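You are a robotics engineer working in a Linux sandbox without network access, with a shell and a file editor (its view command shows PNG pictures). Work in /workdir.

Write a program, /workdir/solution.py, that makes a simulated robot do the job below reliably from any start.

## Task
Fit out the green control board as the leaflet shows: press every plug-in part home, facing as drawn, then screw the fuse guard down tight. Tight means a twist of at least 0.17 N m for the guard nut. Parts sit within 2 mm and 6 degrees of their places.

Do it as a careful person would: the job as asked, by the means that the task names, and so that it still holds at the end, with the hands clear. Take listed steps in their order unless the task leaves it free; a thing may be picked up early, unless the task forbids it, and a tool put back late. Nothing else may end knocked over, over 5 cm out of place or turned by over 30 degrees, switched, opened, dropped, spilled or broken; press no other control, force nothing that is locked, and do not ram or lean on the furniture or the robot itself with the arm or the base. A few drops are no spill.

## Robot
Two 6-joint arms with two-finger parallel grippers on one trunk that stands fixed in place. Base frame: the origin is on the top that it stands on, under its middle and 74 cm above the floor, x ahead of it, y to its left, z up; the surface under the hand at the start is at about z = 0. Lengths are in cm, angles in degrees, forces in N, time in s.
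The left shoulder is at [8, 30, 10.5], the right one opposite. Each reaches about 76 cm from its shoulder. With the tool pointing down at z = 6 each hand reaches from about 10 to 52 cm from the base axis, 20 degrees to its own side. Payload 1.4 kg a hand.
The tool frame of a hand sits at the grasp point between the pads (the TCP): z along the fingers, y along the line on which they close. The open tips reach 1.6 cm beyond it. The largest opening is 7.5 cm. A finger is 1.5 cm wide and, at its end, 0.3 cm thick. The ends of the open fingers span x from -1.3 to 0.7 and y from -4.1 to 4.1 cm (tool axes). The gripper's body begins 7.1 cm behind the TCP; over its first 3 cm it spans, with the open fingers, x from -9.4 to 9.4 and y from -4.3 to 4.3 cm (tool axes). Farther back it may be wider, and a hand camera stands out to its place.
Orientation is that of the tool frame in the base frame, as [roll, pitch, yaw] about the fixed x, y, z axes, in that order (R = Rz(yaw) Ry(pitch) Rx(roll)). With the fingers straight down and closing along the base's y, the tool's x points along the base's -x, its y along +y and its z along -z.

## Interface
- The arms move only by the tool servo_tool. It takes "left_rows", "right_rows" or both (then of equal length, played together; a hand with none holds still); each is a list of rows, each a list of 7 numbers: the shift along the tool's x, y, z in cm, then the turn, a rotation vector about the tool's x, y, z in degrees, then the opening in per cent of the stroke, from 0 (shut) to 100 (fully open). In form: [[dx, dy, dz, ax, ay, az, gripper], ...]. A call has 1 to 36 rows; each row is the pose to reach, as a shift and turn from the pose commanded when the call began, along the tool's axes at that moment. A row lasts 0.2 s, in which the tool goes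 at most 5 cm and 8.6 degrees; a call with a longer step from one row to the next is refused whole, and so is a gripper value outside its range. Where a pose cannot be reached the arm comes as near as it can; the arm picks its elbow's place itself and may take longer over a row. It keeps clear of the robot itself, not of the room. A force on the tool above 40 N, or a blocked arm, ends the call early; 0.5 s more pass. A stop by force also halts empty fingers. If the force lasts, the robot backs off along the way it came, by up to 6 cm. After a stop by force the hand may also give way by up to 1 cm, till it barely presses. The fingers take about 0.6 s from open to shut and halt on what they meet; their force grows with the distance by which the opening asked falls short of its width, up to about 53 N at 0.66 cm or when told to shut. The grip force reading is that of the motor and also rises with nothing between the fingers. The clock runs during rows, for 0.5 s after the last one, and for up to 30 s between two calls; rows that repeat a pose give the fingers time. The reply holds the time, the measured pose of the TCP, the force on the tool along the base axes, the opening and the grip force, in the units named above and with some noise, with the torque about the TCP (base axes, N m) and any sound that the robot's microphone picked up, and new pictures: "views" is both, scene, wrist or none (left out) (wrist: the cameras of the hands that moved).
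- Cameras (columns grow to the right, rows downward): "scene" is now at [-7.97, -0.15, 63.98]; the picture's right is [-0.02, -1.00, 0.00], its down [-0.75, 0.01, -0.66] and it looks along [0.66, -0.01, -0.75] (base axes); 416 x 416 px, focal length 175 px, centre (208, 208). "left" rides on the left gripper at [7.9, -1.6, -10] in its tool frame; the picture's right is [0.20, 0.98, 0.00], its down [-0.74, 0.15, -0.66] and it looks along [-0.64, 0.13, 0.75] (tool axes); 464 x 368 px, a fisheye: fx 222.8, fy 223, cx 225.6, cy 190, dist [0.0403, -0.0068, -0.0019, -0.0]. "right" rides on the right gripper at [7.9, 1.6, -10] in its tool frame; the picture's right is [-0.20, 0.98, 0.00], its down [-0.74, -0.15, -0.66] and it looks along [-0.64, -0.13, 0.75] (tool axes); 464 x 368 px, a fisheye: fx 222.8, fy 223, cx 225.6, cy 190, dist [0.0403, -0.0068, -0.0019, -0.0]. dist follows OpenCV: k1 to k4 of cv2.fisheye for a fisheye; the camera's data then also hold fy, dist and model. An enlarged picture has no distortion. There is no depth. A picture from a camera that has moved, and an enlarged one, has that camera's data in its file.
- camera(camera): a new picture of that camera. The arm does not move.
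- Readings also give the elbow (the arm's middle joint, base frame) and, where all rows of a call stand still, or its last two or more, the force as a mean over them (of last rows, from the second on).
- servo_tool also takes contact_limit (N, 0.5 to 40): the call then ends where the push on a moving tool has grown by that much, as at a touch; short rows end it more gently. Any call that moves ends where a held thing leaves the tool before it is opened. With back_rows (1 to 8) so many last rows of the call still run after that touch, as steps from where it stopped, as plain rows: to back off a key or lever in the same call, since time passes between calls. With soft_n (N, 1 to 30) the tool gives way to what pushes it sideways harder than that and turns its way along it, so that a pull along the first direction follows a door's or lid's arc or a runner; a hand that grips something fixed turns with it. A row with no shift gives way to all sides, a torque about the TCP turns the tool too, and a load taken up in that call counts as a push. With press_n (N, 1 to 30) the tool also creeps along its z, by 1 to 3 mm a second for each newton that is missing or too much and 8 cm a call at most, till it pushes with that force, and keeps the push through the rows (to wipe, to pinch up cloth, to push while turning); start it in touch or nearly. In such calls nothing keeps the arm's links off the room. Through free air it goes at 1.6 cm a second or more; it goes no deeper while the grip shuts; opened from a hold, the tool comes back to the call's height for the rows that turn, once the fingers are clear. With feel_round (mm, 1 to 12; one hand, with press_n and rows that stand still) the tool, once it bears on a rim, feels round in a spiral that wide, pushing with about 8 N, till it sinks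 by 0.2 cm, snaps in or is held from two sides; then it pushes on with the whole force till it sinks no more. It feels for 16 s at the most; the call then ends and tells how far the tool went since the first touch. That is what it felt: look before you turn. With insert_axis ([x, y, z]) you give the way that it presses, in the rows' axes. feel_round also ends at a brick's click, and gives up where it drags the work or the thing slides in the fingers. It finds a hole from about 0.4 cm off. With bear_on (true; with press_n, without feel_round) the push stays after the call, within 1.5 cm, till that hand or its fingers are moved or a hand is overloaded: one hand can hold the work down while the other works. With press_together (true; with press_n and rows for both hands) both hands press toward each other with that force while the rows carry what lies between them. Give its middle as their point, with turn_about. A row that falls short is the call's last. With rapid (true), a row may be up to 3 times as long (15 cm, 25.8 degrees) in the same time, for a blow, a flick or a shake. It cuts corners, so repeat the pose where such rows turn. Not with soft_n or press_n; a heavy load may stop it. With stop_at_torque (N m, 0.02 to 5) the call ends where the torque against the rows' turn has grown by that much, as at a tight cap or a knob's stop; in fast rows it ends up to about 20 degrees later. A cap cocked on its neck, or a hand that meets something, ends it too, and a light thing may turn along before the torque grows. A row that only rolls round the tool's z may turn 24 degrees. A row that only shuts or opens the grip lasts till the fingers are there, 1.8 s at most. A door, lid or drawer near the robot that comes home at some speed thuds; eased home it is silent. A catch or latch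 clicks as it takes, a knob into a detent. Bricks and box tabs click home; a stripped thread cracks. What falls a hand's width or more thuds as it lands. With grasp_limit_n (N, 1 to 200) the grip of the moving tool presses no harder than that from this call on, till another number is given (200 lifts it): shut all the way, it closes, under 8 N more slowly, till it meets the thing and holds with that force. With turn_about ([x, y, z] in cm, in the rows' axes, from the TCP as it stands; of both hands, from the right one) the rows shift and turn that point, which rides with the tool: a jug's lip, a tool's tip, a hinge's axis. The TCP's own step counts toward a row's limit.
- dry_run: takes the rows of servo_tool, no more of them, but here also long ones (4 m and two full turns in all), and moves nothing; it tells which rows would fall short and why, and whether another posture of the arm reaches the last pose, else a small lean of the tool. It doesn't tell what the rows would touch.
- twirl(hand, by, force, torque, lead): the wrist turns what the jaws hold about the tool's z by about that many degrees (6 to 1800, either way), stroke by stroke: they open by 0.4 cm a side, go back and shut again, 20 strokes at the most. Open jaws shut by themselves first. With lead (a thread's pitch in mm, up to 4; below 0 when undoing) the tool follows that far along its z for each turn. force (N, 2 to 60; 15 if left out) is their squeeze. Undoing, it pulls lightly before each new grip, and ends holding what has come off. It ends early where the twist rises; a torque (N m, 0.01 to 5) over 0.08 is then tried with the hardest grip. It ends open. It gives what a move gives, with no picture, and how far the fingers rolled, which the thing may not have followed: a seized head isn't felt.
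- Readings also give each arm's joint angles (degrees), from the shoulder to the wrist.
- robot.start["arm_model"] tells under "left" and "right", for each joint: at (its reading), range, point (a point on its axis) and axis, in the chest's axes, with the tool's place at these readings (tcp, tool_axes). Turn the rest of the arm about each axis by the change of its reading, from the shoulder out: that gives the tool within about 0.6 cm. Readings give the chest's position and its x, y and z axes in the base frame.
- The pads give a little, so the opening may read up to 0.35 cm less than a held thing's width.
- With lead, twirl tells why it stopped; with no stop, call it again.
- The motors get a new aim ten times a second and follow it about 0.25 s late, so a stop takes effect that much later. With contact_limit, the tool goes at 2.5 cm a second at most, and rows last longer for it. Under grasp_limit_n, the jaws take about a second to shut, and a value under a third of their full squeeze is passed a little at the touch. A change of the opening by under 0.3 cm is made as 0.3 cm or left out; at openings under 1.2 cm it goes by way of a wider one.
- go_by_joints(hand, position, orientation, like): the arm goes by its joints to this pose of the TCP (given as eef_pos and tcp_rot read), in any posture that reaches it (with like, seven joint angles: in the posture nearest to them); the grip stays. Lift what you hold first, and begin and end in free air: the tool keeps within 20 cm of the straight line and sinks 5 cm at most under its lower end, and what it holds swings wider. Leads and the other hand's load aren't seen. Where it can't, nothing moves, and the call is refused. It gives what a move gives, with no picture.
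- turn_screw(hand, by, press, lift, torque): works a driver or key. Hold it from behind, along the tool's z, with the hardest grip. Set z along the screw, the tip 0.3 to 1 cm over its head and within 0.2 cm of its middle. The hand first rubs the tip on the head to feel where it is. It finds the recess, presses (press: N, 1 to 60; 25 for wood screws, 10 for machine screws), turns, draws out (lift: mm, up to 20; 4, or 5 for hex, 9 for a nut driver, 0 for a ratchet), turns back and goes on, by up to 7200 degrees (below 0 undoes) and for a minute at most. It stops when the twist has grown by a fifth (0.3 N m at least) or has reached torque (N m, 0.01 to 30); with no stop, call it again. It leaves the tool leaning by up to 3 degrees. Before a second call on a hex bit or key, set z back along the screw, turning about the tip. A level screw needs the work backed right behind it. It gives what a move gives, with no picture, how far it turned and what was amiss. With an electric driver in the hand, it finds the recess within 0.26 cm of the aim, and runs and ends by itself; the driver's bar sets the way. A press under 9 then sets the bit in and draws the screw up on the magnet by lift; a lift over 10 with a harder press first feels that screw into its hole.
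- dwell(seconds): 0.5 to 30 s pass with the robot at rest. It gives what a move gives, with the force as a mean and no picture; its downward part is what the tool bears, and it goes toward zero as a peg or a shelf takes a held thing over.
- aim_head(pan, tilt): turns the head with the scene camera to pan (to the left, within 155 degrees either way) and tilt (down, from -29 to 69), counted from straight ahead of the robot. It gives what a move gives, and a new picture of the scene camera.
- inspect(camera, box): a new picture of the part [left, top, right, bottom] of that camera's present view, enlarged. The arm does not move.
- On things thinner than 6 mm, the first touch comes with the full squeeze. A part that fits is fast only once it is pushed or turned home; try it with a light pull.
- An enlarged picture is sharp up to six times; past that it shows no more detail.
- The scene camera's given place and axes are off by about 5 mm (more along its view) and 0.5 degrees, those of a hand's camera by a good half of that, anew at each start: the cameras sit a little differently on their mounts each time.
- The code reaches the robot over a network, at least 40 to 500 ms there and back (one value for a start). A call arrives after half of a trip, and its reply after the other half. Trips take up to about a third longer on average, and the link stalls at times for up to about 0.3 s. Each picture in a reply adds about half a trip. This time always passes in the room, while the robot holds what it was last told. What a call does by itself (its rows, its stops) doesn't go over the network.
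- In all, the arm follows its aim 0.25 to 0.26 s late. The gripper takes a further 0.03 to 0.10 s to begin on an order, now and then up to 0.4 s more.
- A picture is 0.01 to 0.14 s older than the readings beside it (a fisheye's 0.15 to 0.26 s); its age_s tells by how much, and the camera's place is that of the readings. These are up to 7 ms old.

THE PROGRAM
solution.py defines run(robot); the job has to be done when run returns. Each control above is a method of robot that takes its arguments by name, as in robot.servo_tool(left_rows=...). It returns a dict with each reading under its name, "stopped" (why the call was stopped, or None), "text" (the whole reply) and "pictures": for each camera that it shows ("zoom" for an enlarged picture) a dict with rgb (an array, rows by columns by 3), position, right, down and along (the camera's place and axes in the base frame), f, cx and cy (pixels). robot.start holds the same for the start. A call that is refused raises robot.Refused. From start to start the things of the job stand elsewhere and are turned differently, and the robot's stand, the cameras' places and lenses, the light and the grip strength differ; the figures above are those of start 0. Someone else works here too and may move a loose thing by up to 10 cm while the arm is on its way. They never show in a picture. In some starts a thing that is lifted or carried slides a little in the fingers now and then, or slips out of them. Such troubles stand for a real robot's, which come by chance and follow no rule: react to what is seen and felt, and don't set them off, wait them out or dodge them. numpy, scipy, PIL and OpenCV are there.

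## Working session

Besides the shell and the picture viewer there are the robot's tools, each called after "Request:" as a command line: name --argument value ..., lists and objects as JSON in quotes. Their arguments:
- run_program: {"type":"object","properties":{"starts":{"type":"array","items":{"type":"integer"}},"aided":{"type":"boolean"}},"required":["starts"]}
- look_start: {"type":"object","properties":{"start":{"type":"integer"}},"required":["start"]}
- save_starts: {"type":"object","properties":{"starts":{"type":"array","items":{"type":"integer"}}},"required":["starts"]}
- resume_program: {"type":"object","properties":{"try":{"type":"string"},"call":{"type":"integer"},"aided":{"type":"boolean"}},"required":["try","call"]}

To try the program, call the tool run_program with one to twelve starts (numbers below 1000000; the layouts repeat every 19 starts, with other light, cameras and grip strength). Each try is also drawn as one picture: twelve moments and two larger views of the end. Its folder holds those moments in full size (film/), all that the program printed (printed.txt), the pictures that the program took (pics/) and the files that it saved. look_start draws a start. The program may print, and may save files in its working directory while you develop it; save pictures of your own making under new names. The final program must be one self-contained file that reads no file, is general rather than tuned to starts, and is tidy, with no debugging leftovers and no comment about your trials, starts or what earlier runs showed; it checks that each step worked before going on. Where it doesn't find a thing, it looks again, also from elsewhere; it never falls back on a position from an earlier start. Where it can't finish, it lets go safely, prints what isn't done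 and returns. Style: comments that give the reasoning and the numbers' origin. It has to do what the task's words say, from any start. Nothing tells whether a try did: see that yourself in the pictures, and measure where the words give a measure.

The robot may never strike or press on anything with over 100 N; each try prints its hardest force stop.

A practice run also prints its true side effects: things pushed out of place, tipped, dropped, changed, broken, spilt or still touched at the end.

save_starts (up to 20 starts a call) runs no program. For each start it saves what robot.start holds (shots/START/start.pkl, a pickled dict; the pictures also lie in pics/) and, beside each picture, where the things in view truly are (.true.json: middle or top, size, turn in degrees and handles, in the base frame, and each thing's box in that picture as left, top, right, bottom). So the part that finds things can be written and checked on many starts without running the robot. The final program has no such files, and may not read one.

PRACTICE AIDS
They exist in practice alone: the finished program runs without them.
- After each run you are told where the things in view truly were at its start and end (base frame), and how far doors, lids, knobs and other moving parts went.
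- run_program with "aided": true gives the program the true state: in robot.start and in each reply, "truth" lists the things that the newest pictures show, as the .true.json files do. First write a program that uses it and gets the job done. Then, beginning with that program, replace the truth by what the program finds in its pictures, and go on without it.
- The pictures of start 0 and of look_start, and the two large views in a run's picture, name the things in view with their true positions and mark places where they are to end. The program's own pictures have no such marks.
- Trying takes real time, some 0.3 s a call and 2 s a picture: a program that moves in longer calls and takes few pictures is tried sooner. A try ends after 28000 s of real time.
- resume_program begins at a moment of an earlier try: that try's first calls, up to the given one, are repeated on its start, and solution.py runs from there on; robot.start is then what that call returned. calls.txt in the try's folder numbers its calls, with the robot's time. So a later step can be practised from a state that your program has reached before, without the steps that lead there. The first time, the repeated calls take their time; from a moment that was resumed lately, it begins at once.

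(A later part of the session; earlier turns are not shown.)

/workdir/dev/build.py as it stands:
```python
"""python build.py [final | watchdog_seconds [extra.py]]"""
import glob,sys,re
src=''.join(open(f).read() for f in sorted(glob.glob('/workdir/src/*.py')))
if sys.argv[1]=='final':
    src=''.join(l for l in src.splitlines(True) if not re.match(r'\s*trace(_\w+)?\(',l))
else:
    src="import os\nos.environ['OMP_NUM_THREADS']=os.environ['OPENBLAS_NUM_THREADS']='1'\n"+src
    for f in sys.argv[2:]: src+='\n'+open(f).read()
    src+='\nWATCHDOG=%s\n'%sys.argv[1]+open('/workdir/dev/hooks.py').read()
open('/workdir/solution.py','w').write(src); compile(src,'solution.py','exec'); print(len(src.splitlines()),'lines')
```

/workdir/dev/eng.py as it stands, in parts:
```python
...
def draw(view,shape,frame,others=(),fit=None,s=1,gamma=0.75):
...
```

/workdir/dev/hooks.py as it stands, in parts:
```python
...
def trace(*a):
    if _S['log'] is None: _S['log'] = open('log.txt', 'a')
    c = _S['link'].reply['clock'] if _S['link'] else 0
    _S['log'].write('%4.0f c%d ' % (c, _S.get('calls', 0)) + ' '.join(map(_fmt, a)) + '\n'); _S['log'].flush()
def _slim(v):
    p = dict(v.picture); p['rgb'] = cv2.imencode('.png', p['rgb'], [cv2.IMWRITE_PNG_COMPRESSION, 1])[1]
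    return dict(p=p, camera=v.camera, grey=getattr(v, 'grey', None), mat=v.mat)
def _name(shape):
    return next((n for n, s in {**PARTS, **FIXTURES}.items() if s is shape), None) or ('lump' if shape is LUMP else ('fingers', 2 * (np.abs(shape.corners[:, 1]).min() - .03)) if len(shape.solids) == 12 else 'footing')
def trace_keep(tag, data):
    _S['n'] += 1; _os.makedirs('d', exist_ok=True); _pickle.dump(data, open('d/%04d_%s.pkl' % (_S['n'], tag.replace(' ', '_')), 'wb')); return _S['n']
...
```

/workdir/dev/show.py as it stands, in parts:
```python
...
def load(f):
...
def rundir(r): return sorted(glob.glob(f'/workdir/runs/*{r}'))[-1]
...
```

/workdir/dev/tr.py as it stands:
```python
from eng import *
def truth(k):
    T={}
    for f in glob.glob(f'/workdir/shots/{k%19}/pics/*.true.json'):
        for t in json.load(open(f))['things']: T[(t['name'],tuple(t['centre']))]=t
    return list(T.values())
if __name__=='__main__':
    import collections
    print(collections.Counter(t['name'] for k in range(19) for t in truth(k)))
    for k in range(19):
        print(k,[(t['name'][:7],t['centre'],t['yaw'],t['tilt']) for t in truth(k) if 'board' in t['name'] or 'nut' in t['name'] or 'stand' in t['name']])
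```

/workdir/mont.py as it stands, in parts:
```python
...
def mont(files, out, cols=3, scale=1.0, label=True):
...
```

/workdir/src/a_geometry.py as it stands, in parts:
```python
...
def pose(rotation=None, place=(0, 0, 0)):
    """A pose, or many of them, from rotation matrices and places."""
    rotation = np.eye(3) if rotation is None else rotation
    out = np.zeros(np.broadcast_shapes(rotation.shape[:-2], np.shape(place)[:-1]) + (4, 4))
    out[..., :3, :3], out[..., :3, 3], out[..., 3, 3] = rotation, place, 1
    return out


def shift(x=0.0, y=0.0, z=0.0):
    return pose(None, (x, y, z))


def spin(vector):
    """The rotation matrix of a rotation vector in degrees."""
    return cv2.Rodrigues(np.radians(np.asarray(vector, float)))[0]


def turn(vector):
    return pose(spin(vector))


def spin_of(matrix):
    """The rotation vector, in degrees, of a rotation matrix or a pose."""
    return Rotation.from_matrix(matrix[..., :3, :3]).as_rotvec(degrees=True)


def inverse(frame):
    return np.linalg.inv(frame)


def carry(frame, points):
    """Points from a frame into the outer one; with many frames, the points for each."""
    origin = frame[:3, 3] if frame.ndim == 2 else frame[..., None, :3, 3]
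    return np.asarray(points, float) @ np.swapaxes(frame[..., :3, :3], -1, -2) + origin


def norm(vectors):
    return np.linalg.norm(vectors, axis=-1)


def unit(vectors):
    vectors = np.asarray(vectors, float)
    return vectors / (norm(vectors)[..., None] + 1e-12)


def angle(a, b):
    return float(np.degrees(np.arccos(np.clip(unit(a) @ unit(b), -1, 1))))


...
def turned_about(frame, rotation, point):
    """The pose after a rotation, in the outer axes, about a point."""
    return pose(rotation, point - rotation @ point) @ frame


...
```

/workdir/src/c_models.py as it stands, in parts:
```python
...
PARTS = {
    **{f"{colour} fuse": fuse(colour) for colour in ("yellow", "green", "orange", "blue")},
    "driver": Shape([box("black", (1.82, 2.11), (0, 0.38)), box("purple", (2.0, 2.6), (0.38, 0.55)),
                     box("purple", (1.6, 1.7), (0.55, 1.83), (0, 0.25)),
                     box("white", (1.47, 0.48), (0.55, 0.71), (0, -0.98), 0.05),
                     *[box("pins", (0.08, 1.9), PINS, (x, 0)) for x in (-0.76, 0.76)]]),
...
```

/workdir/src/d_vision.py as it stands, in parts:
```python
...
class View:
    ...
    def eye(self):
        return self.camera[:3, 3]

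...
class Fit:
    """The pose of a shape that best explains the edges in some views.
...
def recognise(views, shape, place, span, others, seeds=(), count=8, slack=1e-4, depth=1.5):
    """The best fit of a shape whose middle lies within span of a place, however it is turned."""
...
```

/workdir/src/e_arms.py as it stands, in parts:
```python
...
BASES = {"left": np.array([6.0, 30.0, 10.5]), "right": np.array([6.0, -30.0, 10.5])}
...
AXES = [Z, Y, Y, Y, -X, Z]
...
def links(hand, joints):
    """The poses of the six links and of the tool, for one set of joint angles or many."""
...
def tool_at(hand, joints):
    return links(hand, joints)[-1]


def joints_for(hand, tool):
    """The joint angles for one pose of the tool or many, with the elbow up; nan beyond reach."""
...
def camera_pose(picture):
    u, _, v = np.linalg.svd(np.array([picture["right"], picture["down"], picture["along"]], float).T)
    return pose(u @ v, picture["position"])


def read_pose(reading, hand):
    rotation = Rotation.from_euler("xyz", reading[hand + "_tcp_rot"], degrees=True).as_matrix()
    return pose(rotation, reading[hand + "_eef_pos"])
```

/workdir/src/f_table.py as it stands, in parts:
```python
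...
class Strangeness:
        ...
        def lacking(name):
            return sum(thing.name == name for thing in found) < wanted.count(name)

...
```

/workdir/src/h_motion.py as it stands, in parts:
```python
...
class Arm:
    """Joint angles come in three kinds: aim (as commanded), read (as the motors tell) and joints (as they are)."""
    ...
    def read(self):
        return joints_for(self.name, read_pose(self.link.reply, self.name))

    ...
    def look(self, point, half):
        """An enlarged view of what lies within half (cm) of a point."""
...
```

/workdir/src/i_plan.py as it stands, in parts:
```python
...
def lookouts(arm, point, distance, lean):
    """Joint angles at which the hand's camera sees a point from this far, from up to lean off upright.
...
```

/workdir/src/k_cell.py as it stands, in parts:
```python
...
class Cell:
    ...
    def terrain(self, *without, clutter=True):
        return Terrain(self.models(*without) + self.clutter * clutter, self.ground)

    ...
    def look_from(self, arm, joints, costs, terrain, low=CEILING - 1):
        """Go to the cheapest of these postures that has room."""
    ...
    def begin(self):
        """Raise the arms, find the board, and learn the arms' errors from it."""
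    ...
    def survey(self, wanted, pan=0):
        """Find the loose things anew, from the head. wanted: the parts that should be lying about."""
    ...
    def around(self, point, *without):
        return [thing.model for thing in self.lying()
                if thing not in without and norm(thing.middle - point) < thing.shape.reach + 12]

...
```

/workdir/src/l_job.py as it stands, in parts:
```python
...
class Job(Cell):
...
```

```bash
cd /workdir/dev && cat > c2.py <<'E'
from show import *
from tr import truth
def data(r,k):
    st=pickle.load(open(f'/workdir/shots/{k}/start.pkl','rb')); M={h:inverse(read_pose(st,h))@camera_pose(st['pictures'][h]) for h in BASES}
    D=[];h='left'
    for f in sorted(glob.glob(rundir(r)+'/d/*')):
        tag=f.split('/')[-1][5:-4]; n=int(f.split('/')[-1][:4])
        if tag not in('calibration','fingers','examine_yellow_fuse'): continue
        d=load(f); h='right' if 14<=n<=24 else 'left'
        for v,fr in zip(d['views'],d['frames']):
            q=joints_for(h,camera_pose(v.picture)@inverse(M[h]))
            F=Fit([v],d['shape'],fr,d['others'],.3,(2,2,2,5,5,5)) if tag!='fingers' else Fit([v],d['shape'],fr,reach=.2,spread=(.4,)*3+(.6,)*3,pivot=fr[:3,3])
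            if F.support>.45: D.append(dict(n=n,tag=tag,h=h,q=q,seen=inverse(v.camera)@F.frame,F=F))
    return D,M
MASS=None
def torque(h,q):
    L=links(h,q); P=[(L[1][:3,3]+L[2][:3,3])/2,(L[2][:3,3]+L[3][:3,3])/2,L[3][:3,3],L[4][:3,3],carry(L[6],[-3.5,0,-9])]; M=[1.4,1.0,.4,.4,.7]; first=[1,2,3,4,5]
    return np.array([sum(m*9.81/100*np.cross(p-L[j][:3,3],-Z)@(L[j][:3,:3]@AXES[j]) for p,m,f in zip(P,M,first) if f>=j) for j in range(6)])
for r,k in(('013_start0',0),('013_start8',8)):
    D,M=data(r,k); fuse=np.array(next(t for t in truth(k) if t['name']=='yellow fuse')['centre']); B0=D[0]['F'].frame; B0=pose(spin(np.degrees(np.arctan2(B0[1,0],B0[0,0]))*Z),[*B0[:2,3],0])
    for o in D: o['tau']=torque(o['h'],o['q']); o['W']=np.linalg.inv(np.linalg.cholesky(4*o['F'].covariance+np.diag([.04]*3+[.12]*3)**2))
    def solve(use,show=False):
        def res(x,raw=False):
            B=shift(x[0],x[1],x[3]*('z' in use))@B0@turn(x[2]*Z); R=[];E=[]
            for o in D:
                p=x[5+24*(o['h']=='right'):][:24]; T=tool_at(o['h'],o['q']+p[:6]+p[12:18]*o['tau']*('tau' in use))
                if 'base' in use: b=BASES[o['h']]; T=shift(*p[18:21])@turned_about(T,spin(p[21:24]),b)
                C=T@M[o['h']]@pose(spin(p[9:12]),p[6:9]); S=o['seen'].copy(); F=o['F']
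                if o['tag']=='calibration' and 'scale' in use: S[:3,3]*=1+x[4]/100
                if o['tag'].startswith('exam'):
                    e=carry(C@S,[0,0,1.055])-fuse; ray=unit(fuse-C[:3,3]); E.append(np.r_[e,0,0,0]); R.append((e-.75*ray*(e@ray))/.08*('fuse' in use)); continue
                err=F.frame@inverse(T if o['tag']=='fingers' else B)@C@S@inverse(F.frame); e=np.r_[carry(err,F.pivot)-F.pivot,spin_of(err)]; E.append(e); R.append(o['W']@e)
            if raw: return np.array(E),R
            return np.r_[np.concatenate(R),x/([3,3,3,1,2]+([2]*6+[.3]*6+[.3]*6+[.5]*6)*2)]
        s=least_squares(res,np.zeros(53),loss='soft_l1',f_scale=2,max_nfev=10); E,R=res(s.x,True); x=s.x
        ex=np.array([o['tag'][0]=='e' for o in D])
        print(k,use,'cost %.0f'%s.cost,'fuse err',E[ex,:3].mean(0).round(2),'board',x[:5].round(2),'L',x[5:11].round(1),x[17:29].round(2) if 'tau' in use or 'base' in use else '')
        if show:
            for o,e,rr in zip(D,E,R): print('   ',o['n'],o['tag'][:4],o['h'][0],o['q'].round(),e.round(2),'%.1f'%norm(rr))
    solve([],k==0); solve(['fuse']); solve(['tau']); solve(['scale','z']); solve(['base']); solve(['fuse','scale','z']); solve(['fuse','tau']); solve(['fuse','base'])
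E
python c2.py
```

```text
0 [] cost 78 fuse err [-0.93  0.39 -0.26] board [-1.26  1.65  4.33  0.    0.  ] L [ 1.9  0.6  0.4  2.5 -1.7 -2.4] 
    3 cali l [-35.  14.  65.  91. -18. -98.] [ 0.03 -0.11 -0.07 -0.06  1.12  0.1 ] 2.9
    4 cali l [-88. -11. 114.  54.  41. 106.] [-0.1   0.02  0.16  0.26  0.67  0.26] 2.5
    6 cali l [ -57.  -40.  132.   32.    7. -101.] [-0.09  0.11  0.09  0.22  1.03  0.37] 2.9
    7 fing l [ -57.  -40.  132.   32.    7. -101.] [ 0.04 -0.02  0.    0.12 -0.23  0.2 ] 1.4
    8 cali l [-20. -14. 114.  47. -39. -65.] [-0.07  0.16  0.15 -0.38  1.23 -0.32] 3.8
    9 cali l [-71.   5.  77.  75.  22.  -2.] [ 0.01 -0.04  0.07  0.4   0.61 -0.12] 2.4
    10 fing l [-71.   5.  77.  75.  22.  -2.] [ 0.02 -0.06 -0.02 -0.25 -0.05 -0.67] 3.1
    12 fing l [-51. -11.  95.  63.  -7.  71.] [-0.03  0.04  0.01 -0.34  0.2  -0.1 ] 1.5
    13 cali l [-62.  14.  60.  91.   6. 109.] [ 0.09 -0.01 -0.03  0.41  0.71 -0.25] 2.2
    14 cali r [ 24.  -5.  85.  86.  17. 106.] [-0.07  0.13 -0.06 -0.07  0.49  0.16] 3.4
    15 cali r [  70.  -50.  131.   58.  -21. -111.] [ 0.02 -0.01 -0.29 -0.66  0.09 -0.04] 4.7
    16 fing r [  70.  -50.  131.   58.  -21. -111.] [-0.03  0.24 -0.28  0.14  0.37  0.39] 2.6
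    17 cali r [ 84.  15.  79.  92. -39.  -9.] [-0.18 -0.09  0.2  -0.19  0.23  0.03] 3.5
    18 fing r [ 84.  15.  79.  92. -40.  -9.] [ 0.05  0.06 -0.05  0.12  0.12  0.04] 1.4
    19 cali r [ 51. -22. 103.  69.  -7.  45.] [ 0.01  0.16  0.02  0.36  0.52 -0.5 ] 4.7
    20 cali r [ 45.   5.  70.  94.   7. -75.] [ 0.12 -0.04  0.05  0.21 -0.14  0.31] 2.9
    21 fing r [ 45.   5.  70.  94.   7. -75.] [-0.   -0.01  0.04  0.67  0.19 -0.03] 2.0
    22 cali r [  4. -28. 123.  59.  42.  73.] [ 0.08 -0.08 -0.05 -0.18  0.2  -0.38] 3.1
    23 fing r [  4. -28. 123.  59.  43.  73.] [ 0.01  0.02 -0.03  0.    0.03  0.03] 0.7
    24 cali r [ 91. -16. 117.  66. -45. -92.] [-0.1   0.07  0.11 -0.1   0.2   0.05] 2.4
    28 exam l [  2.  29.  65.  74. -13. -71.] [-0.94  0.43 -0.19  0.    0.    0.  ] 0.0
    28 exam l [-17.  16.  81.  54.  17. -36.] [-0.83  0.23 -0.38  0.    0.    0.  ] 0.0
    34 exam l [  2.  24.  74.  65. -14. -64.] [-0.95  0.43 -0.27  0.    0.    0.  ] 0.0
    34 exam l [ -19.   33.   54.   86.   24. -101.] [-0.97  0.38 -0.22  0.    0.    0.  ] 0.0
    40 exam l [  2.  24.  72.  65. -14. -64.] [-0.94  0.4  -0.29  0.    0.    0.  ] 0.0
    40 exam l [ -19.   33.   53.   87.   24. -101.] [-0.93  0.38 -0.27  0.    0.    0.  ] 0.0
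    48 exam l [  3.  25.  73.  65. -14. -63.] [-0.95  0.43 -0.26  0.    0.    0.  ] 0.0
    48 exam l [ -19.   33.   55.   86.   24. -101.] [-0.96  0.41 -0.24  0.    0.    0.  ] 0.0
0 ['fuse'] cost 214 fuse err [-0.2   0.18 -0.28] board [-0.72  0.93  3.98  0.    0.  ] L [ 1.7  1.2 -0.4  1.9 -1.5 -2.3] 
0 ['tau'] cost 201 fuse err [-0.64 -0.14 -0.49] board [-0.98  0.87  0.95 -0.   -0.  ] L [ 0.9  0.1  0.2  0.6 -1.   0.1] [ 0.    0.03  0.23 -0.07 -0.26 -0.   -0.    0.    0.    0.    0.   -0.  ]
0 ['scale', 'z'] cost 72 fuse err [-0.89  0.5   0.08] board [-1.1   1.66  4.31  0.16  0.73] L [ 2.1  0.2  0.5  2.5 -1.7 -2.2] 
0 ['base'] cost 67 fuse err [-0.65 -0.02  0.36] board [-1.38  1.51  4.03 -0.   -0.  ] L [ 1.2 -0.3  0.2  3.1 -1.8 -2.9] [-0.    0.    0.   -0.    0.    0.    0.27  0.03 -0.56  0.64 -0.62  0.07]
0 ['fuse', 'scale', 'z'] cost 175 fuse err [-0.29  0.02  0.17] board [-0.87  0.94  3.86  0.56  0.33] L [ 1.5  0.9 -0.9  2.5 -1.5 -2.3] 
0 ['fuse', 'tau'] cost 331 fuse err [-0.21 -0.12  0.05] board [-0.72  0.78  0.48  0.    0.  ] L [ 0.7  0.2  0.1  0.3 -0.4  0.1] [-0.   -0.09  0.27 -0.03 -0.11 -0.    0.   -0.    0.    0.    0.   -0.  ]
0 ['fuse', 'base'] cost 81 fuse err [-0.   -0.02  0.02] board [-0.87  1.62  2.41 -0.   -0.  ] L [ 0.5 -0.1  0.5  2.5 -1.7 -1.6] [-0.    0.   -0.    0.   -0.   -0.    1.09  0.48 -0.23  0.38 -0.14  0.21]
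8 [] cost 156 fuse err [-0.12  0.3  -0.45] board [-0.04  0.96 -0.33  0.   -0.  ] L [ 1.1  0.4  1.   0.2 -0.7  1. ] 
8 ['fuse'] cost 177 fuse err [ 0.03  0.18 -0.4 ] board [-0.02  0.82 -0.19  0.   -0.  ] L [ 1.   0.8  0.3  0.6 -0.6  0.6] 
8 ['tau'] cost 143 fuse err [ 0.1   0.34 -0.37] board [ 0.11  0.87 -0.5   0.   -0.  ] L [ 1.3  0.9 -0.4  0.3 -0.7  1.3] [ 0.   -0.04  0.18  0.08 -0.11  0.09 -0.   -0.    0.    0.    0.    0.  ]
8 ['scale', 'z'] cost 152 fuse err [-0.06  0.37 -0.16] board [ 0.13  0.94 -0.39  0.17  0.66] L [ 1.3  0.1  0.8  0.4 -0.6  1.2] 
8 ['base'] cost 136 fuse err [0.02 0.14 0.1 ] board [ 0.12  0.85 -0.28 -0.   -0.  ] L [ 1.2 -0.1  1.2  0.3 -0.8  0.8] [ 0.   -0.   -0.    0.    0.   -0.    0.05 -0.33 -0.09  0.56 -0.75  0.07]
8 ['fuse', 'scale', 'z'] cost 164 fuse err [ 0.01  0.12 -0.12] board [-0.04  0.8  -0.33  0.28  0.4 ] L [ 0.9  0.5  0.2  0.8 -0.6  0.7] 
8 ['fuse', 'tau'] cost 154 fuse err [ 0.06  0.13 -0.26] board [-0.07  0.8  -0.48 -0.   -0.  ] L [ 1.   1.3 -0.7  0.6 -0.7  1. ] [-0.   -0.08  0.18  0.02 -0.07  0.09  0.   -0.   -0.   -0.   -0.    0.  ]
8 ['fuse', 'base'] cost 140 fuse err [ 0.03  0.06 -0.09] board [ 0.15  0.77 -0.44 -0.    0.  ] L [ 1.2  0.2  1.   0.3 -0.8  1. ] [-0.    0.    0.    0.   -0.   -0.    0.08 -0.37 -0.15  0.31 -0.6   0.07]
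```

```bash
cd /workdir/dev && cat > c3.py <<'E'
from show import *
from tr import truth
exec(open('c2.py').read().split("for r,k in((")[0].split('from tr import truth')[1])
def gn(f,x,blocks=None,it=7):
    for _ in range(it):
        r=f(x); J=np.array([(f(x+1e-3*e)-r)/1e-3 for e in np.eye(len(x))]).T; w=1/np.sqrt(1+(r/2.5)**2)
        x=x-np.linalg.solve(J.T*w@J,J.T@(w*r))
    r=f(x); return x,(2.5**2*(np.sqrt(1+(r/2.5)**2)-1)).sum()
if __name__=='__main__':
  for r,k in(('013_start0',0),('013_start8',8)):
    D,M=data(r,k); fuse=np.array(next(t for t in truth(k) if t['name']=='yellow fuse')['centre']); B0=D[0]['F'].frame; B0=pose(spin(np.degrees(np.arctan2(B0[1,0],B0[0,0]))*Z),[*B0[:2,3],0])
    D=[o for o in D if o['tag'][0]!='e' or o['n']<36]
    for o in D: o['tau']=torque(o['h'],o['q']); o['W']=np.linalg.inv(np.linalg.cholesky(4*o['F'].covariance+np.diag([.04]*3+[.12]*3)**2))
    def solve(use,show=False):
        SZ=dict(off=[2]*6,mount=[.3]*6,tau=[.3]*6,base=[1]*3,tilt=[1]*2,hand=[1]*3,htilt=[2]*2,len=[.3]*3); names=['off','mount']+[u for u in use if u in SZ]; sd=np.concatenate([SZ[n] for n in names]); ix=np.cumsum([0]+[len(SZ[n]) for n in names])
        def un(p): return {**{n:np.zeros(len(v)) for n,v in SZ.items()},**{n:p[ix[i]:ix[i+1]] for i,n in enumerate(names)}}
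        def res(x,raw=False):
            B=shift(x[0],x[1],x[3]*('z' in use))@B0@turn(x[2]*Z); R=[];E=[];DT=[]; P={h:un(x[5+len(sd)*i:][:len(sd)]) for i,h in enumerate(BASES)}
            for o in D:
                p=P[o['h']]; T=tool_at(o['h'],o['q']+p['off']+p['tau']*o['tau'])@pose(spin([*p['htilt'],0]),p['hand'])
                T=shift(*p['base'])@turned_about(T,spin([*p['tilt'],0]),BASES[o['h']]); DT.append(T[:3,3]-tool_at(o['h'],o['q'])[:3,3])
                C=T@M[o['h']]@pose(spin(p['mount'][3:]),p['mount'][:3]); S=o['seen'].copy(); F=o['F']
                if o['tag']=='calibration' and 'scale' in use: S[:3,3]*=1+x[4]/100
                if o['tag'].startswith('exam'):
                    e=carry(C@S,[0,0,1.055])-fuse; ray=unit(fuse-C[:3,3]); E.append(np.r_[e,0,0,0]); R.append((e-.75*ray*(e@ray))/.08*('fuse' in use)); continue
                err=F.frame@inverse(T if o['tag']=='fingers' else B)@C@S@inverse(F.frame); e=np.r_[carry(err,F.pivot)-F.pivot,spin_of(err)]; E.append(e); R.append(o['W']@e)
            if raw: return np.array(E),R,P,np.array(DT)
            return np.r_[np.concatenate(R),x/np.r_[3,3,3,1,2,sd,sd]]
        x,c=gn(res,np.zeros(5+2*len(sd)),it=5); E,R,P,DT=res(x,True)
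        ex=np.array([o['tag'][0]=='e' for o in D]); L=np.array([o['h']=='left' for o in D])
        print(k,use,'cost %.0f'%c,'fuse',E[ex,:3].mean(0).round(2),'board',x[:5].round(2),'dTCP',DT[L].mean(0).round(1),DT[~L].mean(0).round(1)); 
        if show:
            for h in BASES: print('      ',h,*[f'{n} {P[h][n].round(2)}' for n in names])
    solve([],1); solve(['tau'],1); solve(['hand','htilt'],1); solve(['tilt','z']); solve(['fuse','tau']); solve(['fuse','hand','htilt'],1); solve(['fuse','base','tilt'],1); solve(['fuse','base','tau'],1)
E
python c3.py
```

```text
0 [] cost 81 fuse [-0.92  0.37 -0.26] board [-1.26  1.65  4.33  0.    0.  ] dTCP [-0.2  1.1 -0.9] [-0.1  0.2  0. ]
       left off [ 1.87  0.61  0.45  2.46 -1.65 -2.42] mount [ 0.03  0.27  0.09 -0.01 -0.1  -0.29]
       right off [ 1.42 -0.24  0.43 -0.49 -2.43 -2.26] mount [ 0.27 -0.12 -0.3  -0.11  0.05 -0.05]
0 ['tau'] cost 68 fuse [-1.03  0.23 -0.22] board [-1.43  1.62  4.33  0.    0.  ] dTCP [-0.3  1.  -0.9] [-0.2  0.1 -0. ]
       left off [ 1.69  0.5   0.54  2.56 -1.68 -2.59] mount [ 0.02  0.28  0.08 -0.01 -0.07 -0.28] tau [ 0.   -0.01  0.01 -0.24  0.27  0.03]
       right off [ 1.53 -1.51  0.22 -0.79 -2.4  -2.17] mount [ 0.26 -0.13 -0.31 -0.23  0.05 -0.06] tau [ 0.    0.17  0.16  0.42 -0.03  0.04]
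0 ['hand', 'htilt'] cost 68 fuse [-0.76  0.52 -0.31] board [-1.03  1.63  4.13  0.    0.  ] dTCP [-0.   1.1 -1. ] [ 0.1  0.2 -0.1]
       left off [ 2.11  0.32  0.57  2.3  -1.67 -1.88] mount [ 0.01  0.32  0.06  0.17  0.1  -0.21] hand [ 0.04 -0.12  0.26] htilt [-0.04 -0.43]
       right off [ 1.14 -0.38  0.28 -0.39 -2.42 -2.32] mount [ 0.26 -0.08 -0.34  0.12  0.09 -0.05] hand [-0.13  0.    0.24] htilt [ 0.15 -0.03]
0 ['tilt', 'z'] cost 70 fuse [-0.82  0.36  0.86] board [-1.35  1.73  4.5   0.39  0.  ] dTCP [-0.4  1.  -0.4] [-0.2  0.2  0.3]
0 ['fuse', 'tau'] cost 114 fuse [-0.17  0.01  0.06] board [-0.94  0.91  3.68  0.    0.  ] dTCP [ 0.2  0.5 -0.8] [ 0.2 -0.4 -0.1]
0 ['fuse', 'hand', 'htilt'] cost 128 fuse [-0.05  0.22 -0.41] board [-0.7   0.91  2.91  0.    0.  ] dTCP [ 0.3  0.6 -1.1] [ 0.4 -0.4 -0. ]
       left off [ 1.9   0.15  0.17  1.83 -1.68 -0.91] mount [ 0.01  0.32  0.06  0.17  0.1  -0.2 ] hand [ 0.05 -0.45  0.83] htilt [-0.92 -0.35]
       right off [-0.03 -0.39  0.59 -0.41 -2.41 -2.21] mount [ 0.26 -0.08 -0.34  0.12  0.09 -0.05] hand [-0.13  0.04  0.01] htilt [ 0.22 -0.06]
0 ['fuse', 'base', 'tilt'] cost 74 fuse [-0.02 -0.03  0.09] board [-0.89  1.65  3.42  0.    0.  ] dTCP [ 0.3  1.  -0.9] [ 0.2  0.3 -0. ]
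       left off [ 0.86  0.06  0.12  3.01 -1.73 -2.61] mount [ 0.03  0.26  0.08 -0.05 -0.08 -0.28] base [ 0.97  0.37 -0.61] tilt [ 0.23 -0.57]
       right off [ 0.75 -0.13  0.4  -0.44 -2.39 -1.92] mount [ 0.27 -0.13 -0.3  -0.14  0.03 -0.05] base [ 0.04  0.31 -0.13] tilt [-0.09 -0.47]
0 ['fuse', 'base', 'tau'] cost 69 fuse [ 0.06  0.02 -0.12] board [-0.62  1.68  3.33  0.    0.  ] dTCP [ 0.6  1.1 -1. ] [ 0.5  0.3 -0. ]
       left off [ 1.08 -0.25  0.9   3.03 -1.65 -2.18] mount [ 0.03  0.28  0.07 -0.03 -0.12 -0.27] base [ 1.21  0.25 -0.56] tau [ 0.   -0.01 -0.1  -0.11  0.19  0.03]
       right off [ 0.35 -1.52  0.35 -1.02 -2.41 -2.32] mount [ 0.26 -0.13 -0.31 -0.23  0.06 -0.06] base [0.28 0.61 0.15] tau [0.   0.19 0.18 0.49 0.07 0.04]
8 [] cost 170 fuse [-0.1   0.29 -0.45] board [-0.05  0.95 -0.3   0.    0.  ] dTCP [ 0.1  0.6 -0.8] [ 0.3  0.4 -0.2]
       left off [ 1.11  0.42  1.01  0.18 -0.67  0.96] mount [ 0.02  0.07  0.08 -0.25 -0.23  0.19]
       right off [ 0.35  0.36  0.45 -1.7  -0.   -0.68] mount [ 0.11  0.06 -0.29  0.03 -0.24  0.03]
8 ['tau'] cost 154 fuse [ 0.11  0.3  -0.37] board [ 0.08  0.85 -0.46  0.    0.  ] dTCP [ 0.2  0.5 -0.8] [ 0.3  0.3 -0.2]
       left off [ 1.2   0.94 -0.46  0.3  -0.68  1.2 ] mount [ 0.01  0.07  0.11 -0.17 -0.23  0.17] tau [ 0.   -0.04  0.18  0.09 -0.12  0.1 ]
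       right off [ 0.16  0.69  0.71 -1.62 -0.09 -0.68] mount [ 0.11  0.06 -0.28  0.09 -0.24  0.04] tau [ 0.   -0.12 -0.09  0.1   0.16  0.07]
8 ['hand', 'htilt'] cost 141 fuse [-0.07  0.44 -0.45] board [-0.02  0.93 -0.29  0.    0.  ] dTCP [ 0.2  0.7 -0.9] [ 0.2  0.4 -0.2]
       left off [ 1.09  0.16  1.24  0.04 -0.62  0.97] mount [ 0.01  0.16  0.01  0.53 -0.07  0.32] hand [-0.35  0.04  0.08] htilt [ 0.22 -0.25]
       right off [ 0.23  0.21  0.48 -1.65  0.04 -0.76] mount [ 0.09  0.11 -0.32  0.37 -0.17  0.07] hand [-0.17  0.08  0.06] htilt [ 0.47 -0.03]
8 ['tilt', 'z'] cost 150 fuse [0.06 0.13 0.5 ] board [-0.18  0.97  0.04  0.22  0.  ] dTCP [-0.2  0.4 -0.5] [0.1 0.5 0.1]
8 ['fuse', 'tau'] cost 161 fuse [ 0.07  0.17 -0.31] board [-0.04  0.81 -0.44  0.    0.  ] dTCP [ 0.1  0.4 -0.7] [ 0.2  0.3 -0.2]
8 ['fuse', 'hand', 'htilt'] cost 155 fuse [ 0.05  0.22 -0.45] board [-0.09  0.75 -0.41  0.    0.  ] dTCP [ 0.2  0.5 -0.8] [ 0.2  0.2 -0.2]
       left off [ 0.85  0.42  0.78  0.27 -0.61  0.8 ] mount [ 0.01  0.16  0.01  0.53 -0.07  0.32] hand [-0.33 -0.05  0.13] htilt [ 0.02 -0.27]
       right off [ 0.12  0.07  0.86 -1.79  0.02 -0.75] mount [ 0.09  0.11 -0.32  0.37 -0.17  0.07] hand [-0.17  0.1  -0.13] htilt [ 0.49 -0.06]
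8 ['fuse', 'base', 'tilt'] cost 147 fuse [ 0.02  0.05 -0.04] board [ 0.1   0.77 -0.39  0.    0.  ] dTCP [ 0.1  0.3 -0.8] [ 0.3  0.4 -0.2]
       left off [ 1.26  0.17  1.07  0.32 -0.79  0.9 ] mount [ 0.02  0.08  0.05 -0.31 -0.23  0.22] base [ 0.05 -0.36 -0.17] tilt [ 0.33 -0.72]
       right off [-0.56 -0.3  -0.76 -0.45 -0.04 -1.4 ] mount [ 0.1   0.07 -0.31  0.07 -0.18  0.05] base [-0.14  0.33 -0.4 ] tilt [-0.6   0.42]
8 ['fuse', 'base', 'tau'] cost 147 fuse [ 0.06  0.11 -0.29] board [ 0.29  0.74 -0.73  0.    0.  ] dTCP [ 0.3  0.3 -0.8] [ 0.4  0.3 -0.2]
       left off [ 1.46  0.41 -0.41  0.5  -0.69  1.66] mount [ 0.01  0.08  0.09 -0.18 -0.26  0.18] base [ 0.13 -0.4  -0.07] tau [ 0.   -0.03  0.23  0.03  0.24  0.1 ]
       right off [-0.73  0.9  -0.24  0.57 -0.15 -1.23] mount [ 0.11  0.07 -0.3   0.1  -0.2   0.05] base [-0.1   0.36 -1.03] tau [ 0.   -0.19 -0.35 -0.24  0.39  0.06]
```

```bash
cd /workdir && cat > tmp/x2.py <<'E'
_look=Arm.look
def _lk(self,point,half):
    v=_look(self,point,half); v.picture=dict(v.picture,hand=self.name,aim=self.aim.copy(),read=self.read,given=self.given_mount,width=self.width,force=self.force); return v
Arm.look=_lk
def _r(self):
    self.begin(); self.survey(self.lacking()); rng=np.random.default_rng(0); terrain=self.terrain()
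    for arm in self.arms.values():
        T=[t for t in self.things if t.name in PARTS and t.name!='guard' and norm(t.middle-BASES[arm.name])<56]
        for t in [T[i] for i in rng.permutation(len(T))[:9]]:
            views=[]
            for d in (20,17,21):
                joints,rays=lookouts(arm,t.middle,d,50)
                costs=np.abs(joints-arm.joints).max(1)/200+rng.uniform(0,1,len(joints))
                for v in views: costs+=np.maximum(35-np.degrees(np.arccos(rays@unit(t.middle-v.eye))),0)/10
                try: self.look_from(arm,joints,costs,terrain)
                except Trouble as e: trace('TROUBLE',e); continue
                views.append(arm.look(t.middle,t.shape.reach+3))
            trace_keep('part '+t.name,dict(views=[_slim(v) for v in views],name=t.name,frame=t.frame,frames=[t.frame]*3,others=[(_name(s),f) for s,f in self.around(t.middle,t)]))
Job.run=_r
E
python dev/build.py 800 tmp/x2.py
```

```text
2162 lines
```

Request:
run_program --starts '[0,2,5,12]'

```text
start 0: the program ran to its end; ended at 231 s after 173 calls; force stops 0; side effects: none; picture: runs/014_start0/film.png
truly, at the start (base frame, cm): white standoff middle [26.8, -15.4, 2.3], turned -126.0 degrees; white standoff middle [22.6, -35.7, 1.7], turned 45.0 degrees; fuse guard middle [36.6, -30.4, 2.3], turned -90.0 degrees; yellow fuse middle [51.9, 21.3, 0.5], turned 101.0 degrees; green fuse middle [41.6, 41.1, 0.5], turned 111.0 degrees; orange fuse middle [48.4, -11.3, 0.5], turned -171.0 degrees; blue fuse middle [43.6, 9.9, 0.5], turned 146.0 degrees; driver module middle [48.0, 30.3, 1.3], turned -1.0 degrees; driver module middle [25.8, 38.4, 1.4], turned -159.0 degrees; driver module middle [50.7, 29.2, 1.4], turned -169.0 degrees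; cube relay middle [27.7, 35.3, 1.8], turned 89.0 degrees; cube relay middle [48.7, 12.1, 1.7], turned 96.0 degrees; processor module middle [19.2, 11.9, 1.1], turned 144.0 degrees; radio module middle [42.3, 0.7, 1.1], turned -52.0 degrees; arming plug middle [51.0, -1.1, 0.7], turned 114.0 degrees; guard nut middle [44.3, -23.0, 0.8], turned -16.0 degrees
truly, at the end (base frame, cm): white standoff middle [22.6, -35.7, 1.7], turned 45.0 degrees; fuse guard middle [36.6, -30.4, 2.3], turned -90.0 degrees; green fuse middle [41.6, 41.1, 0.5], turned 111.0 degrees; orange fuse middle [48.4, -11.3, 0.5], turned -171.0 degrees; blue fuse middle [43.6, 9.9, 0.5], turned 146.0 degrees; driver module middle [48.0, 30.3, 1.3], turned -1.0 degrees; driver module middle [25.8, 38.4, 1.4], turned -159.0 degrees; driver module middle [50.7, 29.2, 1.4], turned -169.0 degrees; cube relay middle [27.7, 35.3, 1.8], turned 89.0 degrees; cube relay middle [48.7, 12.1, 1.7], turned 96.0 degrees; processor module middle [19.2, 11.9, 1.1], turned 144.0 degrees; radio module middle [42.3, 0.7, 1.1], turned -52.0 degrees; arming plug middle [51.0, -1.1, 0.7], turned 114.0 degrees; guard nut middle [44.3, -23.0, 0.8], turned -16.0 degrees; guard nut middle [21.4, -40.7, 0.8], turned 24.0 degrees; guard board middle [33.0, -30.4, 1.2], turned -90.0 degrees

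start 2: the program ran to its end; ended at 232 s after 172 calls; force stops 0; side effects: none; picture: runs/014_start2/film.png
truly, at the start (base frame, cm): white standoff middle [41.9, -12.8, 1.7], turned -21.0 degrees; white standoff middle [39.9, -35.7, 1.7], turned -35.0 degrees; fuse guard middle [25.8, -49.7, 2.3], turned -110.0 degrees; yellow fuse middle [47.1, 18.1, 0.5], turned 20.0 degrees; green fuse middle [30.3, -4.0, 0.5], turned 67.0 degrees; orange fuse middle [39.9, -29.5, 0.5], turned -2.0 degrees; blue fuse middle [29.0, -11.8, 2.5], turned 102.0 degrees; driver module middle [41.5, -3.8, 1.4], turned 42.0 degrees; driver module middle [32.4, 21.2, 1.4], turned -146.0 degrees; driver module middle [37.4, -10.1, 1.0], turned -154.0 degrees; cube relay middle [39.8, 7.3, 3.0], turned -131.0 degrees; cube relay middle [13.9, 12.6, 1.7], turned 24.0 degrees; processor module middle [16.5, 19.3, 1.1], turned -90.0 degrees; radio module middle [42.7, -18.7, 1.1], turned 150.0 degrees; arming plug middle [15.7, -24.9, 0.7], turned -45.0 degrees; guard nut middle [36.2, -23.3, 0.8], turned 89.0 degrees
truly, at the end (base frame, cm): white standoff middle [41.9, -12.8, 1.7], turned -21.0 degrees; white standoff middle [39.9, -35.7, 1.7], turned -35.0 degrees; fuse guard middle [25.8, -49.7, 2.3], turned -110.0 degrees; yellow fuse middle [47.1, 18.1, 0.5], turned 20.0 degrees; green fuse middle [30.3, -4.0, 0.5], turned 67.0 degrees; orange fuse middle [39.9, -29.5, 0.5], turned -2.0 degrees; blue fuse middle [29.0, -11.8, 2.5], turned 102.0 degrees; driver module middle [41.5, -3.8, 1.4], turned 42.0 degrees; driver module middle [32.4, 21.2, 1.4], turned -146.0 degrees; driver module middle [37.4, -10.1, 1.0], turned -154.0 degrees; cube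 relay middle [39.8, 7.3, 3.0], turned -131.0 degrees; cube relay middle [13.9, 12.6, 1.7], turned 24.0 degrees; processor module middle [16.5, 19.3, 1.1], turned -90.0 degrees; radio module middle [42.7, -18.7, 1.1], turned 150.0 degrees; arming plug middle [15.7, -24.9, 0.7], turned -45.0 degrees; guard nut middle [36.2, -23.3, 0.8], turned 89.0 degrees

start 5: the program ran to its end; ended at 193 s after 173 calls; force stops 0; side effects: none; picture: runs/014_start5/film.png
truly, at the start (base frame, cm): white standoff middle [22.6, -32.4, 1.7], turned -104.0 degrees; fuse guard middle [34.2, -38.2, 2.3], turned -94.0 degrees; yellow fuse middle [48.3, -12.3, 0.5], turned -82.0 degrees; green fuse middle [31.7, 20.7, 1.8], turned 160.0 degrees; orange fuse middle [42.2, 14.6, 1.6], turned -128.0 degrees; blue fuse middle [17.7, 11.2, 0.5], turned -82.0 degrees; driver module middle [16.9, -2.2, 1.4], turned -146.0 degrees; driver module middle [31.2, 7.4, 1.3], turned -3.0 degrees; driver module middle [34.6, -12.0, 2.4], turned 6.0 degrees; cube relay middle [43.3, -1.9, 1.7], turned 54.0 degrees; cube relay middle [48.3, 4.5, 1.7], turned -177.0 degrees; processor module middle [21.8, -8.5, 1.8], turned 21.0 degrees; radio module middle [52.6, 27.8, 1.1], turned 50.0 degrees; arming plug middle [17.3, 18.4, 0.7], turned -20.0 degrees; guard nut middle [44.0, -42.0, 0.8], turned -164.0 degrees; guard nut middle [26.8, -25.4, 0.8], turned 17.0 degrees
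truly, at the end (base frame, cm): white standoff middle [20.0, -21.1, 1.7], turned -28.0 degrees; white standoff middle [22.6, -32.4, 1.7], turned -104.0 degrees; fuse guard middle [34.2, -38.2, 2.3], turned -94.0 degrees; yellow fuse middle [48.3, -12.3, 0.5], turned -82.0 degrees; green fuse middle [31.7, 20.7, 1.8], turned 160.0 degrees; orange fuse middle [42.2, 14.6, 1.6], turned -128.0 degrees; blue fuse middle [17.7, 11.2, 0.5], turned -82.0 degrees; driver module middle [16.9, -2.2, 1.4], turned -146.0 degrees; driver module middle [31.2, 7.4, 1.3], turned -3.0 degrees; driver module middle [34.6, -12.0, 2.4], turned 6.0 degrees; cube relay middle [43.3, -1.9, 1.7], turned 54.0 degrees; cube relay middle [48.3, 4.5, 1.7], turned -177.0 degrees; processor module middle [21.8, -8.5, 1.8], turned 21.0 degrees; radio module middle [52.6, 27.8, 1.1], turned 50.0 degrees; arming plug middle [17.3, 18.4, 0.7], turned -20.0 degrees; guard nut middle [26.8, -25.4, 0.8], turned 17.0 degrees

start 12: the program ran to its end; ended at 229 s after 175 calls; force stops 0; side effects: none; picture: runs/014_start12/film.png
truly, at the start (base frame, cm): white standoff middle [43.3, -28.5, 1.7], turned -44.0 degrees; white standoff middle [41.7, -22.4, 1.7], turned -100.0 degrees; fuse guard middle [34.7, -52.7, 2.3], turned -91.0 degrees; yellow fuse middle [27.5, -10.5, 1.1], turned -85.0 degrees; green fuse middle [10.0, -12.1, 0.5], turned -71.0 degrees; orange fuse middle [22.6, -31.2, 1.4], turned 180.0 degrees; blue fuse middle [11.9, 3.3, 0.5], turned 147.0 degrees; driver module middle [35.6, 2.3, 2.5], turned 90.0 degrees; driver module middle [27.4, 3.2, 2.1], turned -16.0 degrees; driver module middle [44.9, -21.4, 1.4], turned -159.0 degrees; cube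 relay middle [20.4, -6.9, 1.7], turned -105.0 degrees; cube relay middle [28.8, 17.6, 1.7], turned 37.0 degrees; processor module middle [23.3, 13.8, 1.0], turned 2.0 degrees; radio module middle [20.6, -12.8, 1.2], turned -119.0 degrees; arming plug middle [48.5, 9.9, 0.7], turned -23.0 degrees; guard nut middle [20.3, -36.1, 0.8], turned -141.0 degrees
truly, at the end (base frame, cm): fuse guard middle [34.7, -52.7, 2.3], turned -91.0 degrees; yellow fuse middle [27.5, -10.5, 1.1], turned -85.0 degrees; green fuse middle [10.0, -12.1, 0.5], turned -71.0 degrees; orange fuse middle [22.6, -31.2, 1.4], turned 180.0 degrees; blue fuse middle [11.9, 3.3, 0.5], turned 147.0 degrees; driver module middle [35.6, 2.3, 2.5], turned 90.0 degrees; driver module middle [27.4, 3.2, 2.1], turned -16.0 degrees; driver module middle [44.9, -21.4, 1.4], turned -159.0 degrees; cube relay middle [20.4, -6.9, 1.7], turned -105.0 degrees; cube relay middle [28.8, 17.6, 1.7], turned 37.0 degrees; processor module middle [23.3, 13.8, 1.0], turned 2.0 degrees; radio module middle [20.6, -12.8, 1.2], turned -119.0 degrees; arming plug middle [48.5, 9.9, 0.7], turned -23.0 degrees; module board middle [35.5, 2.6, 1.1], turned -90.0 degrees; control board leaflet middle [63.4, -19.8, 13.3], turned -88.0 degrees
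```

```bash
cd /workdir/dev; cat > c4.py <<'E'
from show import *
from tr import truth
NAMES={'driver':'driver module','relay':'cube relay','processor':'processor module','radio':'radio module','standoff':'white standoff','nut':'guard nut'}
out=[]
for k in map(int,sys.argv[1:]):
    T=truth(k); ims=[]
    for f in sorted(glob.glob(rundir(f'014_start{k}')+'/d/*')):
        tag=f.split('/')[-1][5:-4]; n=int(f.split('/')[-1][:4])
        if tag not in('calibration','fingers') and not tag.startswith('part'): continue
        d=load(f); sh=d['shape']; tru=None
        if tag.startswith('part'):
            V=d['views']; m=carry(d['frame'],sh.middle)
            F=recognise(V,sh,m,1.6,d['others'],[d['frame']],slack=.25,count=5); d['frames']=F.frames
            tru=min([t for t in T if t['name']==NAMES.get(d['name'],d['name'])],key=lambda t:norm(t['centre']-m))
            print(k,n,d['name'],V[0].picture['hand'],'sup %.2f merit %.1f'%(F.support,F.merit),(carry(F.frame,sh.middle)-tru['centre']).round(2),'tilt',round(angle(F.frame[:3,2],Z)),tru['tilt'],'nudge %.2f'%max(norm(g[:3,3]-F.frame[:3,3]) for g in F.frames),flush=True)
        for v,fr in zip(d['views'],d['frames']):
            F=Fit([v],sh,fr,d['others'],.3,(2,2,2,5,5,5)) if tag!='fingers' else Fit([v],sh,fr,reach=.2,spread=(.4,)*3+(.6,)*3,pivot=fr[:3,3])
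            p=v.picture; out.append(dict(k=k,n=n,tag=tag,name=d['name'],h=p['hand'],q=p['read'],aim=p['aim'],given=p['given'],nominal=camera_pose(p),seen=inverse(v.camera)@F.frame,frame=F.frame,pivot=F.pivot,cov=F.covariance,support=F.support,truth=tru))
            if tru: ims.append(draw(v,sh,F.frame,d['others']))
    mont(ims,f'/workdir/tmp/c4_{k}.png',9,.42)
pickle.dump(out,open(f'/workdir/tmp/c4_{sys.argv[1]}.pkl','wb'))
E
(python c4.py 0 2 > ../tmp/o1.txt &  python c4.py 5 12 > ../tmp/o2.txt; wait); cat ../tmp/o1.txt ../tmp/o2.txt
```

```text
0 28 radio left sup 0.80 merit 3.5 [-0.62  0.49  0.14] tilt 91 90 nudge 0.06
0 29 driver left sup 0.77 merit 5.5 [-1.55  0.48  0.06] tilt 61 61 nudge 0.04
0 30 driver left sup 0.59 merit 2.6 [-1.82 -0.29  0.28] tilt 179 180 nudge 0.09
0 31 processor left sup 0.78 merit 8.7 [-1.01 -0.24  0.45] tilt 1 0 nudge 0.09
0 32 relay left sup 0.60 merit 8.5 [-1.87 -0.29  0.06] tilt 34 34 nudge 0.21
0 33 green fuse left sup 0.75 merit 6.4 [-1.84  0.17  0.15] tilt 91 90 nudge 0.16
0 34 yellow fuse left sup 0.74 merit 6.2 [-1.25  0.64 -0.04] tilt 90 90 nudge 0.20
0 35 driver left sup 0.75 merit 5.9 [-1.37  0.66 -0.04] tilt 178 180 nudge 0.14
0 36 arming plug left sup 0.67 merit 6.6 [-0.52  0.6   0.04] tilt 91 90 nudge 0.07
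0 37 standoff right sup 0.40 merit 1.8 [ 35.07 -12.93   1.14] tilt 40 0 nudge 0.08
0 38 blue fuse right sup 0.30 merit -0.8 [-0.85  0.25  0.68] tilt 81 90 nudge 0.21
0 39 nut right sup 0.79 merit 6.1 [ 0.28  0.3  -0.37] tilt 1 0 nudge 0.12
0 40 radio right sup 0.76 merit 5.3 [-0.27  0.24  0.29] tilt 91 90 nudge 0.18
0 41 standoff right sup 0.52 merit 0.9 [-0.12 -0.59 -0.02] tilt 178 0 nudge 0.36
0 42 processor right sup 0.66 merit 4.2 [-0.5  -0.01  0.52] tilt 1 0 nudge 0.07
0 43 arming plug right sup 0.68 merit 6.3 [-0.29  0.37  0.23] tilt 91 90 nudge 0.09
0 44 orange fuse right sup 0.68 merit 5.3 [-0.07  0.29  0.05] tilt 91 90 nudge 0.11
0 45 nut right sup 0.77 merit 5.5 [-22.77 -18.13  -0.01] tilt 2 0 nudge 0.10
2 28 green fuse left sup 0.81 merit 6.8 [-1.27 -0.07 -0.03] tilt 85 90 nudge 0.12
2 29 yellow fuse left sup 0.53 merit 6.3 [-0.44 -0.07 -1.  ] tilt 95 90 nudge 0.26
2 30 blue fuse left sup 0.66 merit 6.7 [-1.25 -0.01  0.14] tilt 92 90 nudge 0.13
2 31 driver left sup 0.85 merit 6.4 [-0.71  0.08 -0.18] tilt 178 180 nudge 0.03
2 32 processor left sup 0.74 merit 8.8 [-0.96  0.13  0.29] tilt 2 0 nudge 0.06
2 33 driver left sup 0.86 merit 5.4 [-0.96 -0.23 -0.33] tilt 178 180 nudge 0.14
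2 34 driver left sup 0.79 merit 4.9 [-1.03 -0.24 -0.2 ] tilt 96 98 nudge 0.05
2 35 relay left sup 0.95 merit 12.3 [-0.95  0.25  0.13] tilt 2 0 nudge 0.05
2 36 relay left sup 0.84 merit 11.1 [-0.75 -0.15 -0.49] tilt 2 0 nudge 0.04
5 28 orange fuse left sup 0.60 merit 5.2 [-1.06 -0.72 -0.45] tilt 91 90 nudge 0.03
5 29 radio left sup 0.88 merit 3.0 [-0.63 -1.14 -0.35] tilt 91 90 nudge 0.06
5 30 driver left sup 0.76 merit 6.2 [-0.98 -0.46 -0.42] tilt 128 128 nudge 0.07
5 31 blue fuse left sup 0.71 merit 3.6 [-0.68 -0.33 -0.5 ] tilt 91 90 nudge 0.29
5 32 standoff left sup 0.82 merit 2.1 [-3.71 10.64  0.01] tilt 179 0 nudge 0.18
5 33 green fuse left sup 0.45 merit 0.2 [-0.78 -0.7   0.1 ] tilt 60 61 nudge 0.28
5 34 processor left sup 0.73 merit 7.7 [-1.25 -0.54 -0.04] tilt 28 28 nudge 0.10
5 35 relay left sup 0.90 merit 12.7 [-1.02 -1.1  -0.39] tilt 1 0 nudge 0.04
5 36 relay left sup 0.95 merit 12.4 [-0.99 -1.18 -0.49] tilt 0 0 nudge 0.06
5 37 blue fuse right sup 0.66 merit 1.7 [-0.71  0.02  0.7 ] tilt 91 90 nudge 0.20
5 38 nut right sup 0.78 merit 5.6 [-1.86 -0.7  -0.36] tilt 1 0 nudge 0.14
5 39 driver right sup 0.67 merit 5.9 [-0.81 -0.61  0.52] tilt 127 128 nudge 0.09
5 40 standoff right sup 0.49 merit 0.9 [-2.66 -0.25 -0.3 ] tilt 175 0 nudge 0.15
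5 41 driver right sup 0.62 merit 5.7 [-1.29 -0.63  0.24] tilt 95 98 nudge 0.11
5 42 relay right sup 0.67 merit 8.2 [-0.99 -0.81 -0.16] tilt 2 0 nudge 0.21
5 43 standoff right sup 0.60 merit 0.7 [-3.96 11.    0.04] tilt 179 0 nudge 0.32
5 44 yellow fuse right sup 0.80 merit 7.0 [-1.43 -1.2   0.29] tilt 90 90 nudge 0.10
5 45 relay right sup 0.85 merit 12.9 [-0.7  -0.98  0.32] tilt 1 0 nudge 0.04
12 28 blue fuse left sup 0.67 merit 1.3 [-0.77  0.11  0.1 ] tilt 90 90 nudge 0.16
12 29 yellow fuse left sup 0.71 merit 2.8 [-0.78 -0.05  0.15] tilt 90 90 nudge 0.21
12 30 driver left sup 0.63 merit 5.3 [-0.81 -0.12 -0.01] tilt 97 98 nudge 0.05
12 31 green fuse left sup 0.62 merit 0.6 [-0.78  0.09  0.21] tilt 91 90 nudge 0.27
12 32 relay left sup 0.88 merit 8.4 [-0.76 -0.1   0.12] tilt 1 0 nudge 0.26
12 33 relay left sup 0.91 merit 8.8 [-0.64 -0.12 -0.21] tilt 1 0 nudge 0.15
12 34 arming plug left sup 0.68 merit 6.0 [-0.67 -0.4  -0.28] tilt 89 90 nudge 0.07
12 35 standoff left sup 0.03 merit 0.5 [-33.77  74.44  -0.83] tilt 76 0 nudge 0.01
12 36 processor left sup 0.71 merit 6.1 [-0.71 -0.1   0.25] tilt 79 78 nudge 0.12
12 37 blue fuse right sup 0.69 merit 5.4 [-0.35  0.37  0.74] tilt 91 90 nudge 0.13
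12 38 nut right sup 0.68 merit 3.8 [-1.5  -0.07 -0.42] tilt 2 0 nudge 0.36
12 39 processor right sup 0.65 merit 7.0 [0.01 0.16 0.81] tilt 77 78 nudge 0.11
12 40 driver right sup 0.43 merit 1.6 [-0.25 -0.09  0.65] tilt 3 0 nudge 0.22
12 41 nut right sup 0.76 merit 5.8 [ 24.67 -15.75  -0.19] tilt 2 0 nudge 0.12
12 42 standoff right sup 0.41 merit 0.9 [-0.55  0.39 -0.34] tilt 15 0 nudge 0.05
12 43 green fuse right sup 0.58 merit 1.4 [-0.6  0.4  0.6] tilt 89 90 nudge 0.12
12 44 relay right sup 0.90 merit 11.8 [0.13 0.14 0.8 ] tilt 1 0 nudge 0.04
12 45 driver right sup 0.50 merit 2.8 [-0.22  0.03  0.6 ] tilt 99 98 nudge 0.03
Traceback (most recent call last):
  File "/workdir/dev/c4.py", line 13, in <module>
    F=recognise(V,sh,m,1.6,d['others'],[d['frame']],slack=.25,count=5); d['frames']=F.frames
  File "/workdir/src/d_vision.py", line 308, in recognise
    swing(Z, place - views[0].eye), slack=slack, spacing=max(0.15 * views[0].scale(place), 2.5))
                     ~~~~~^^^
IndexError: list index out of range
```

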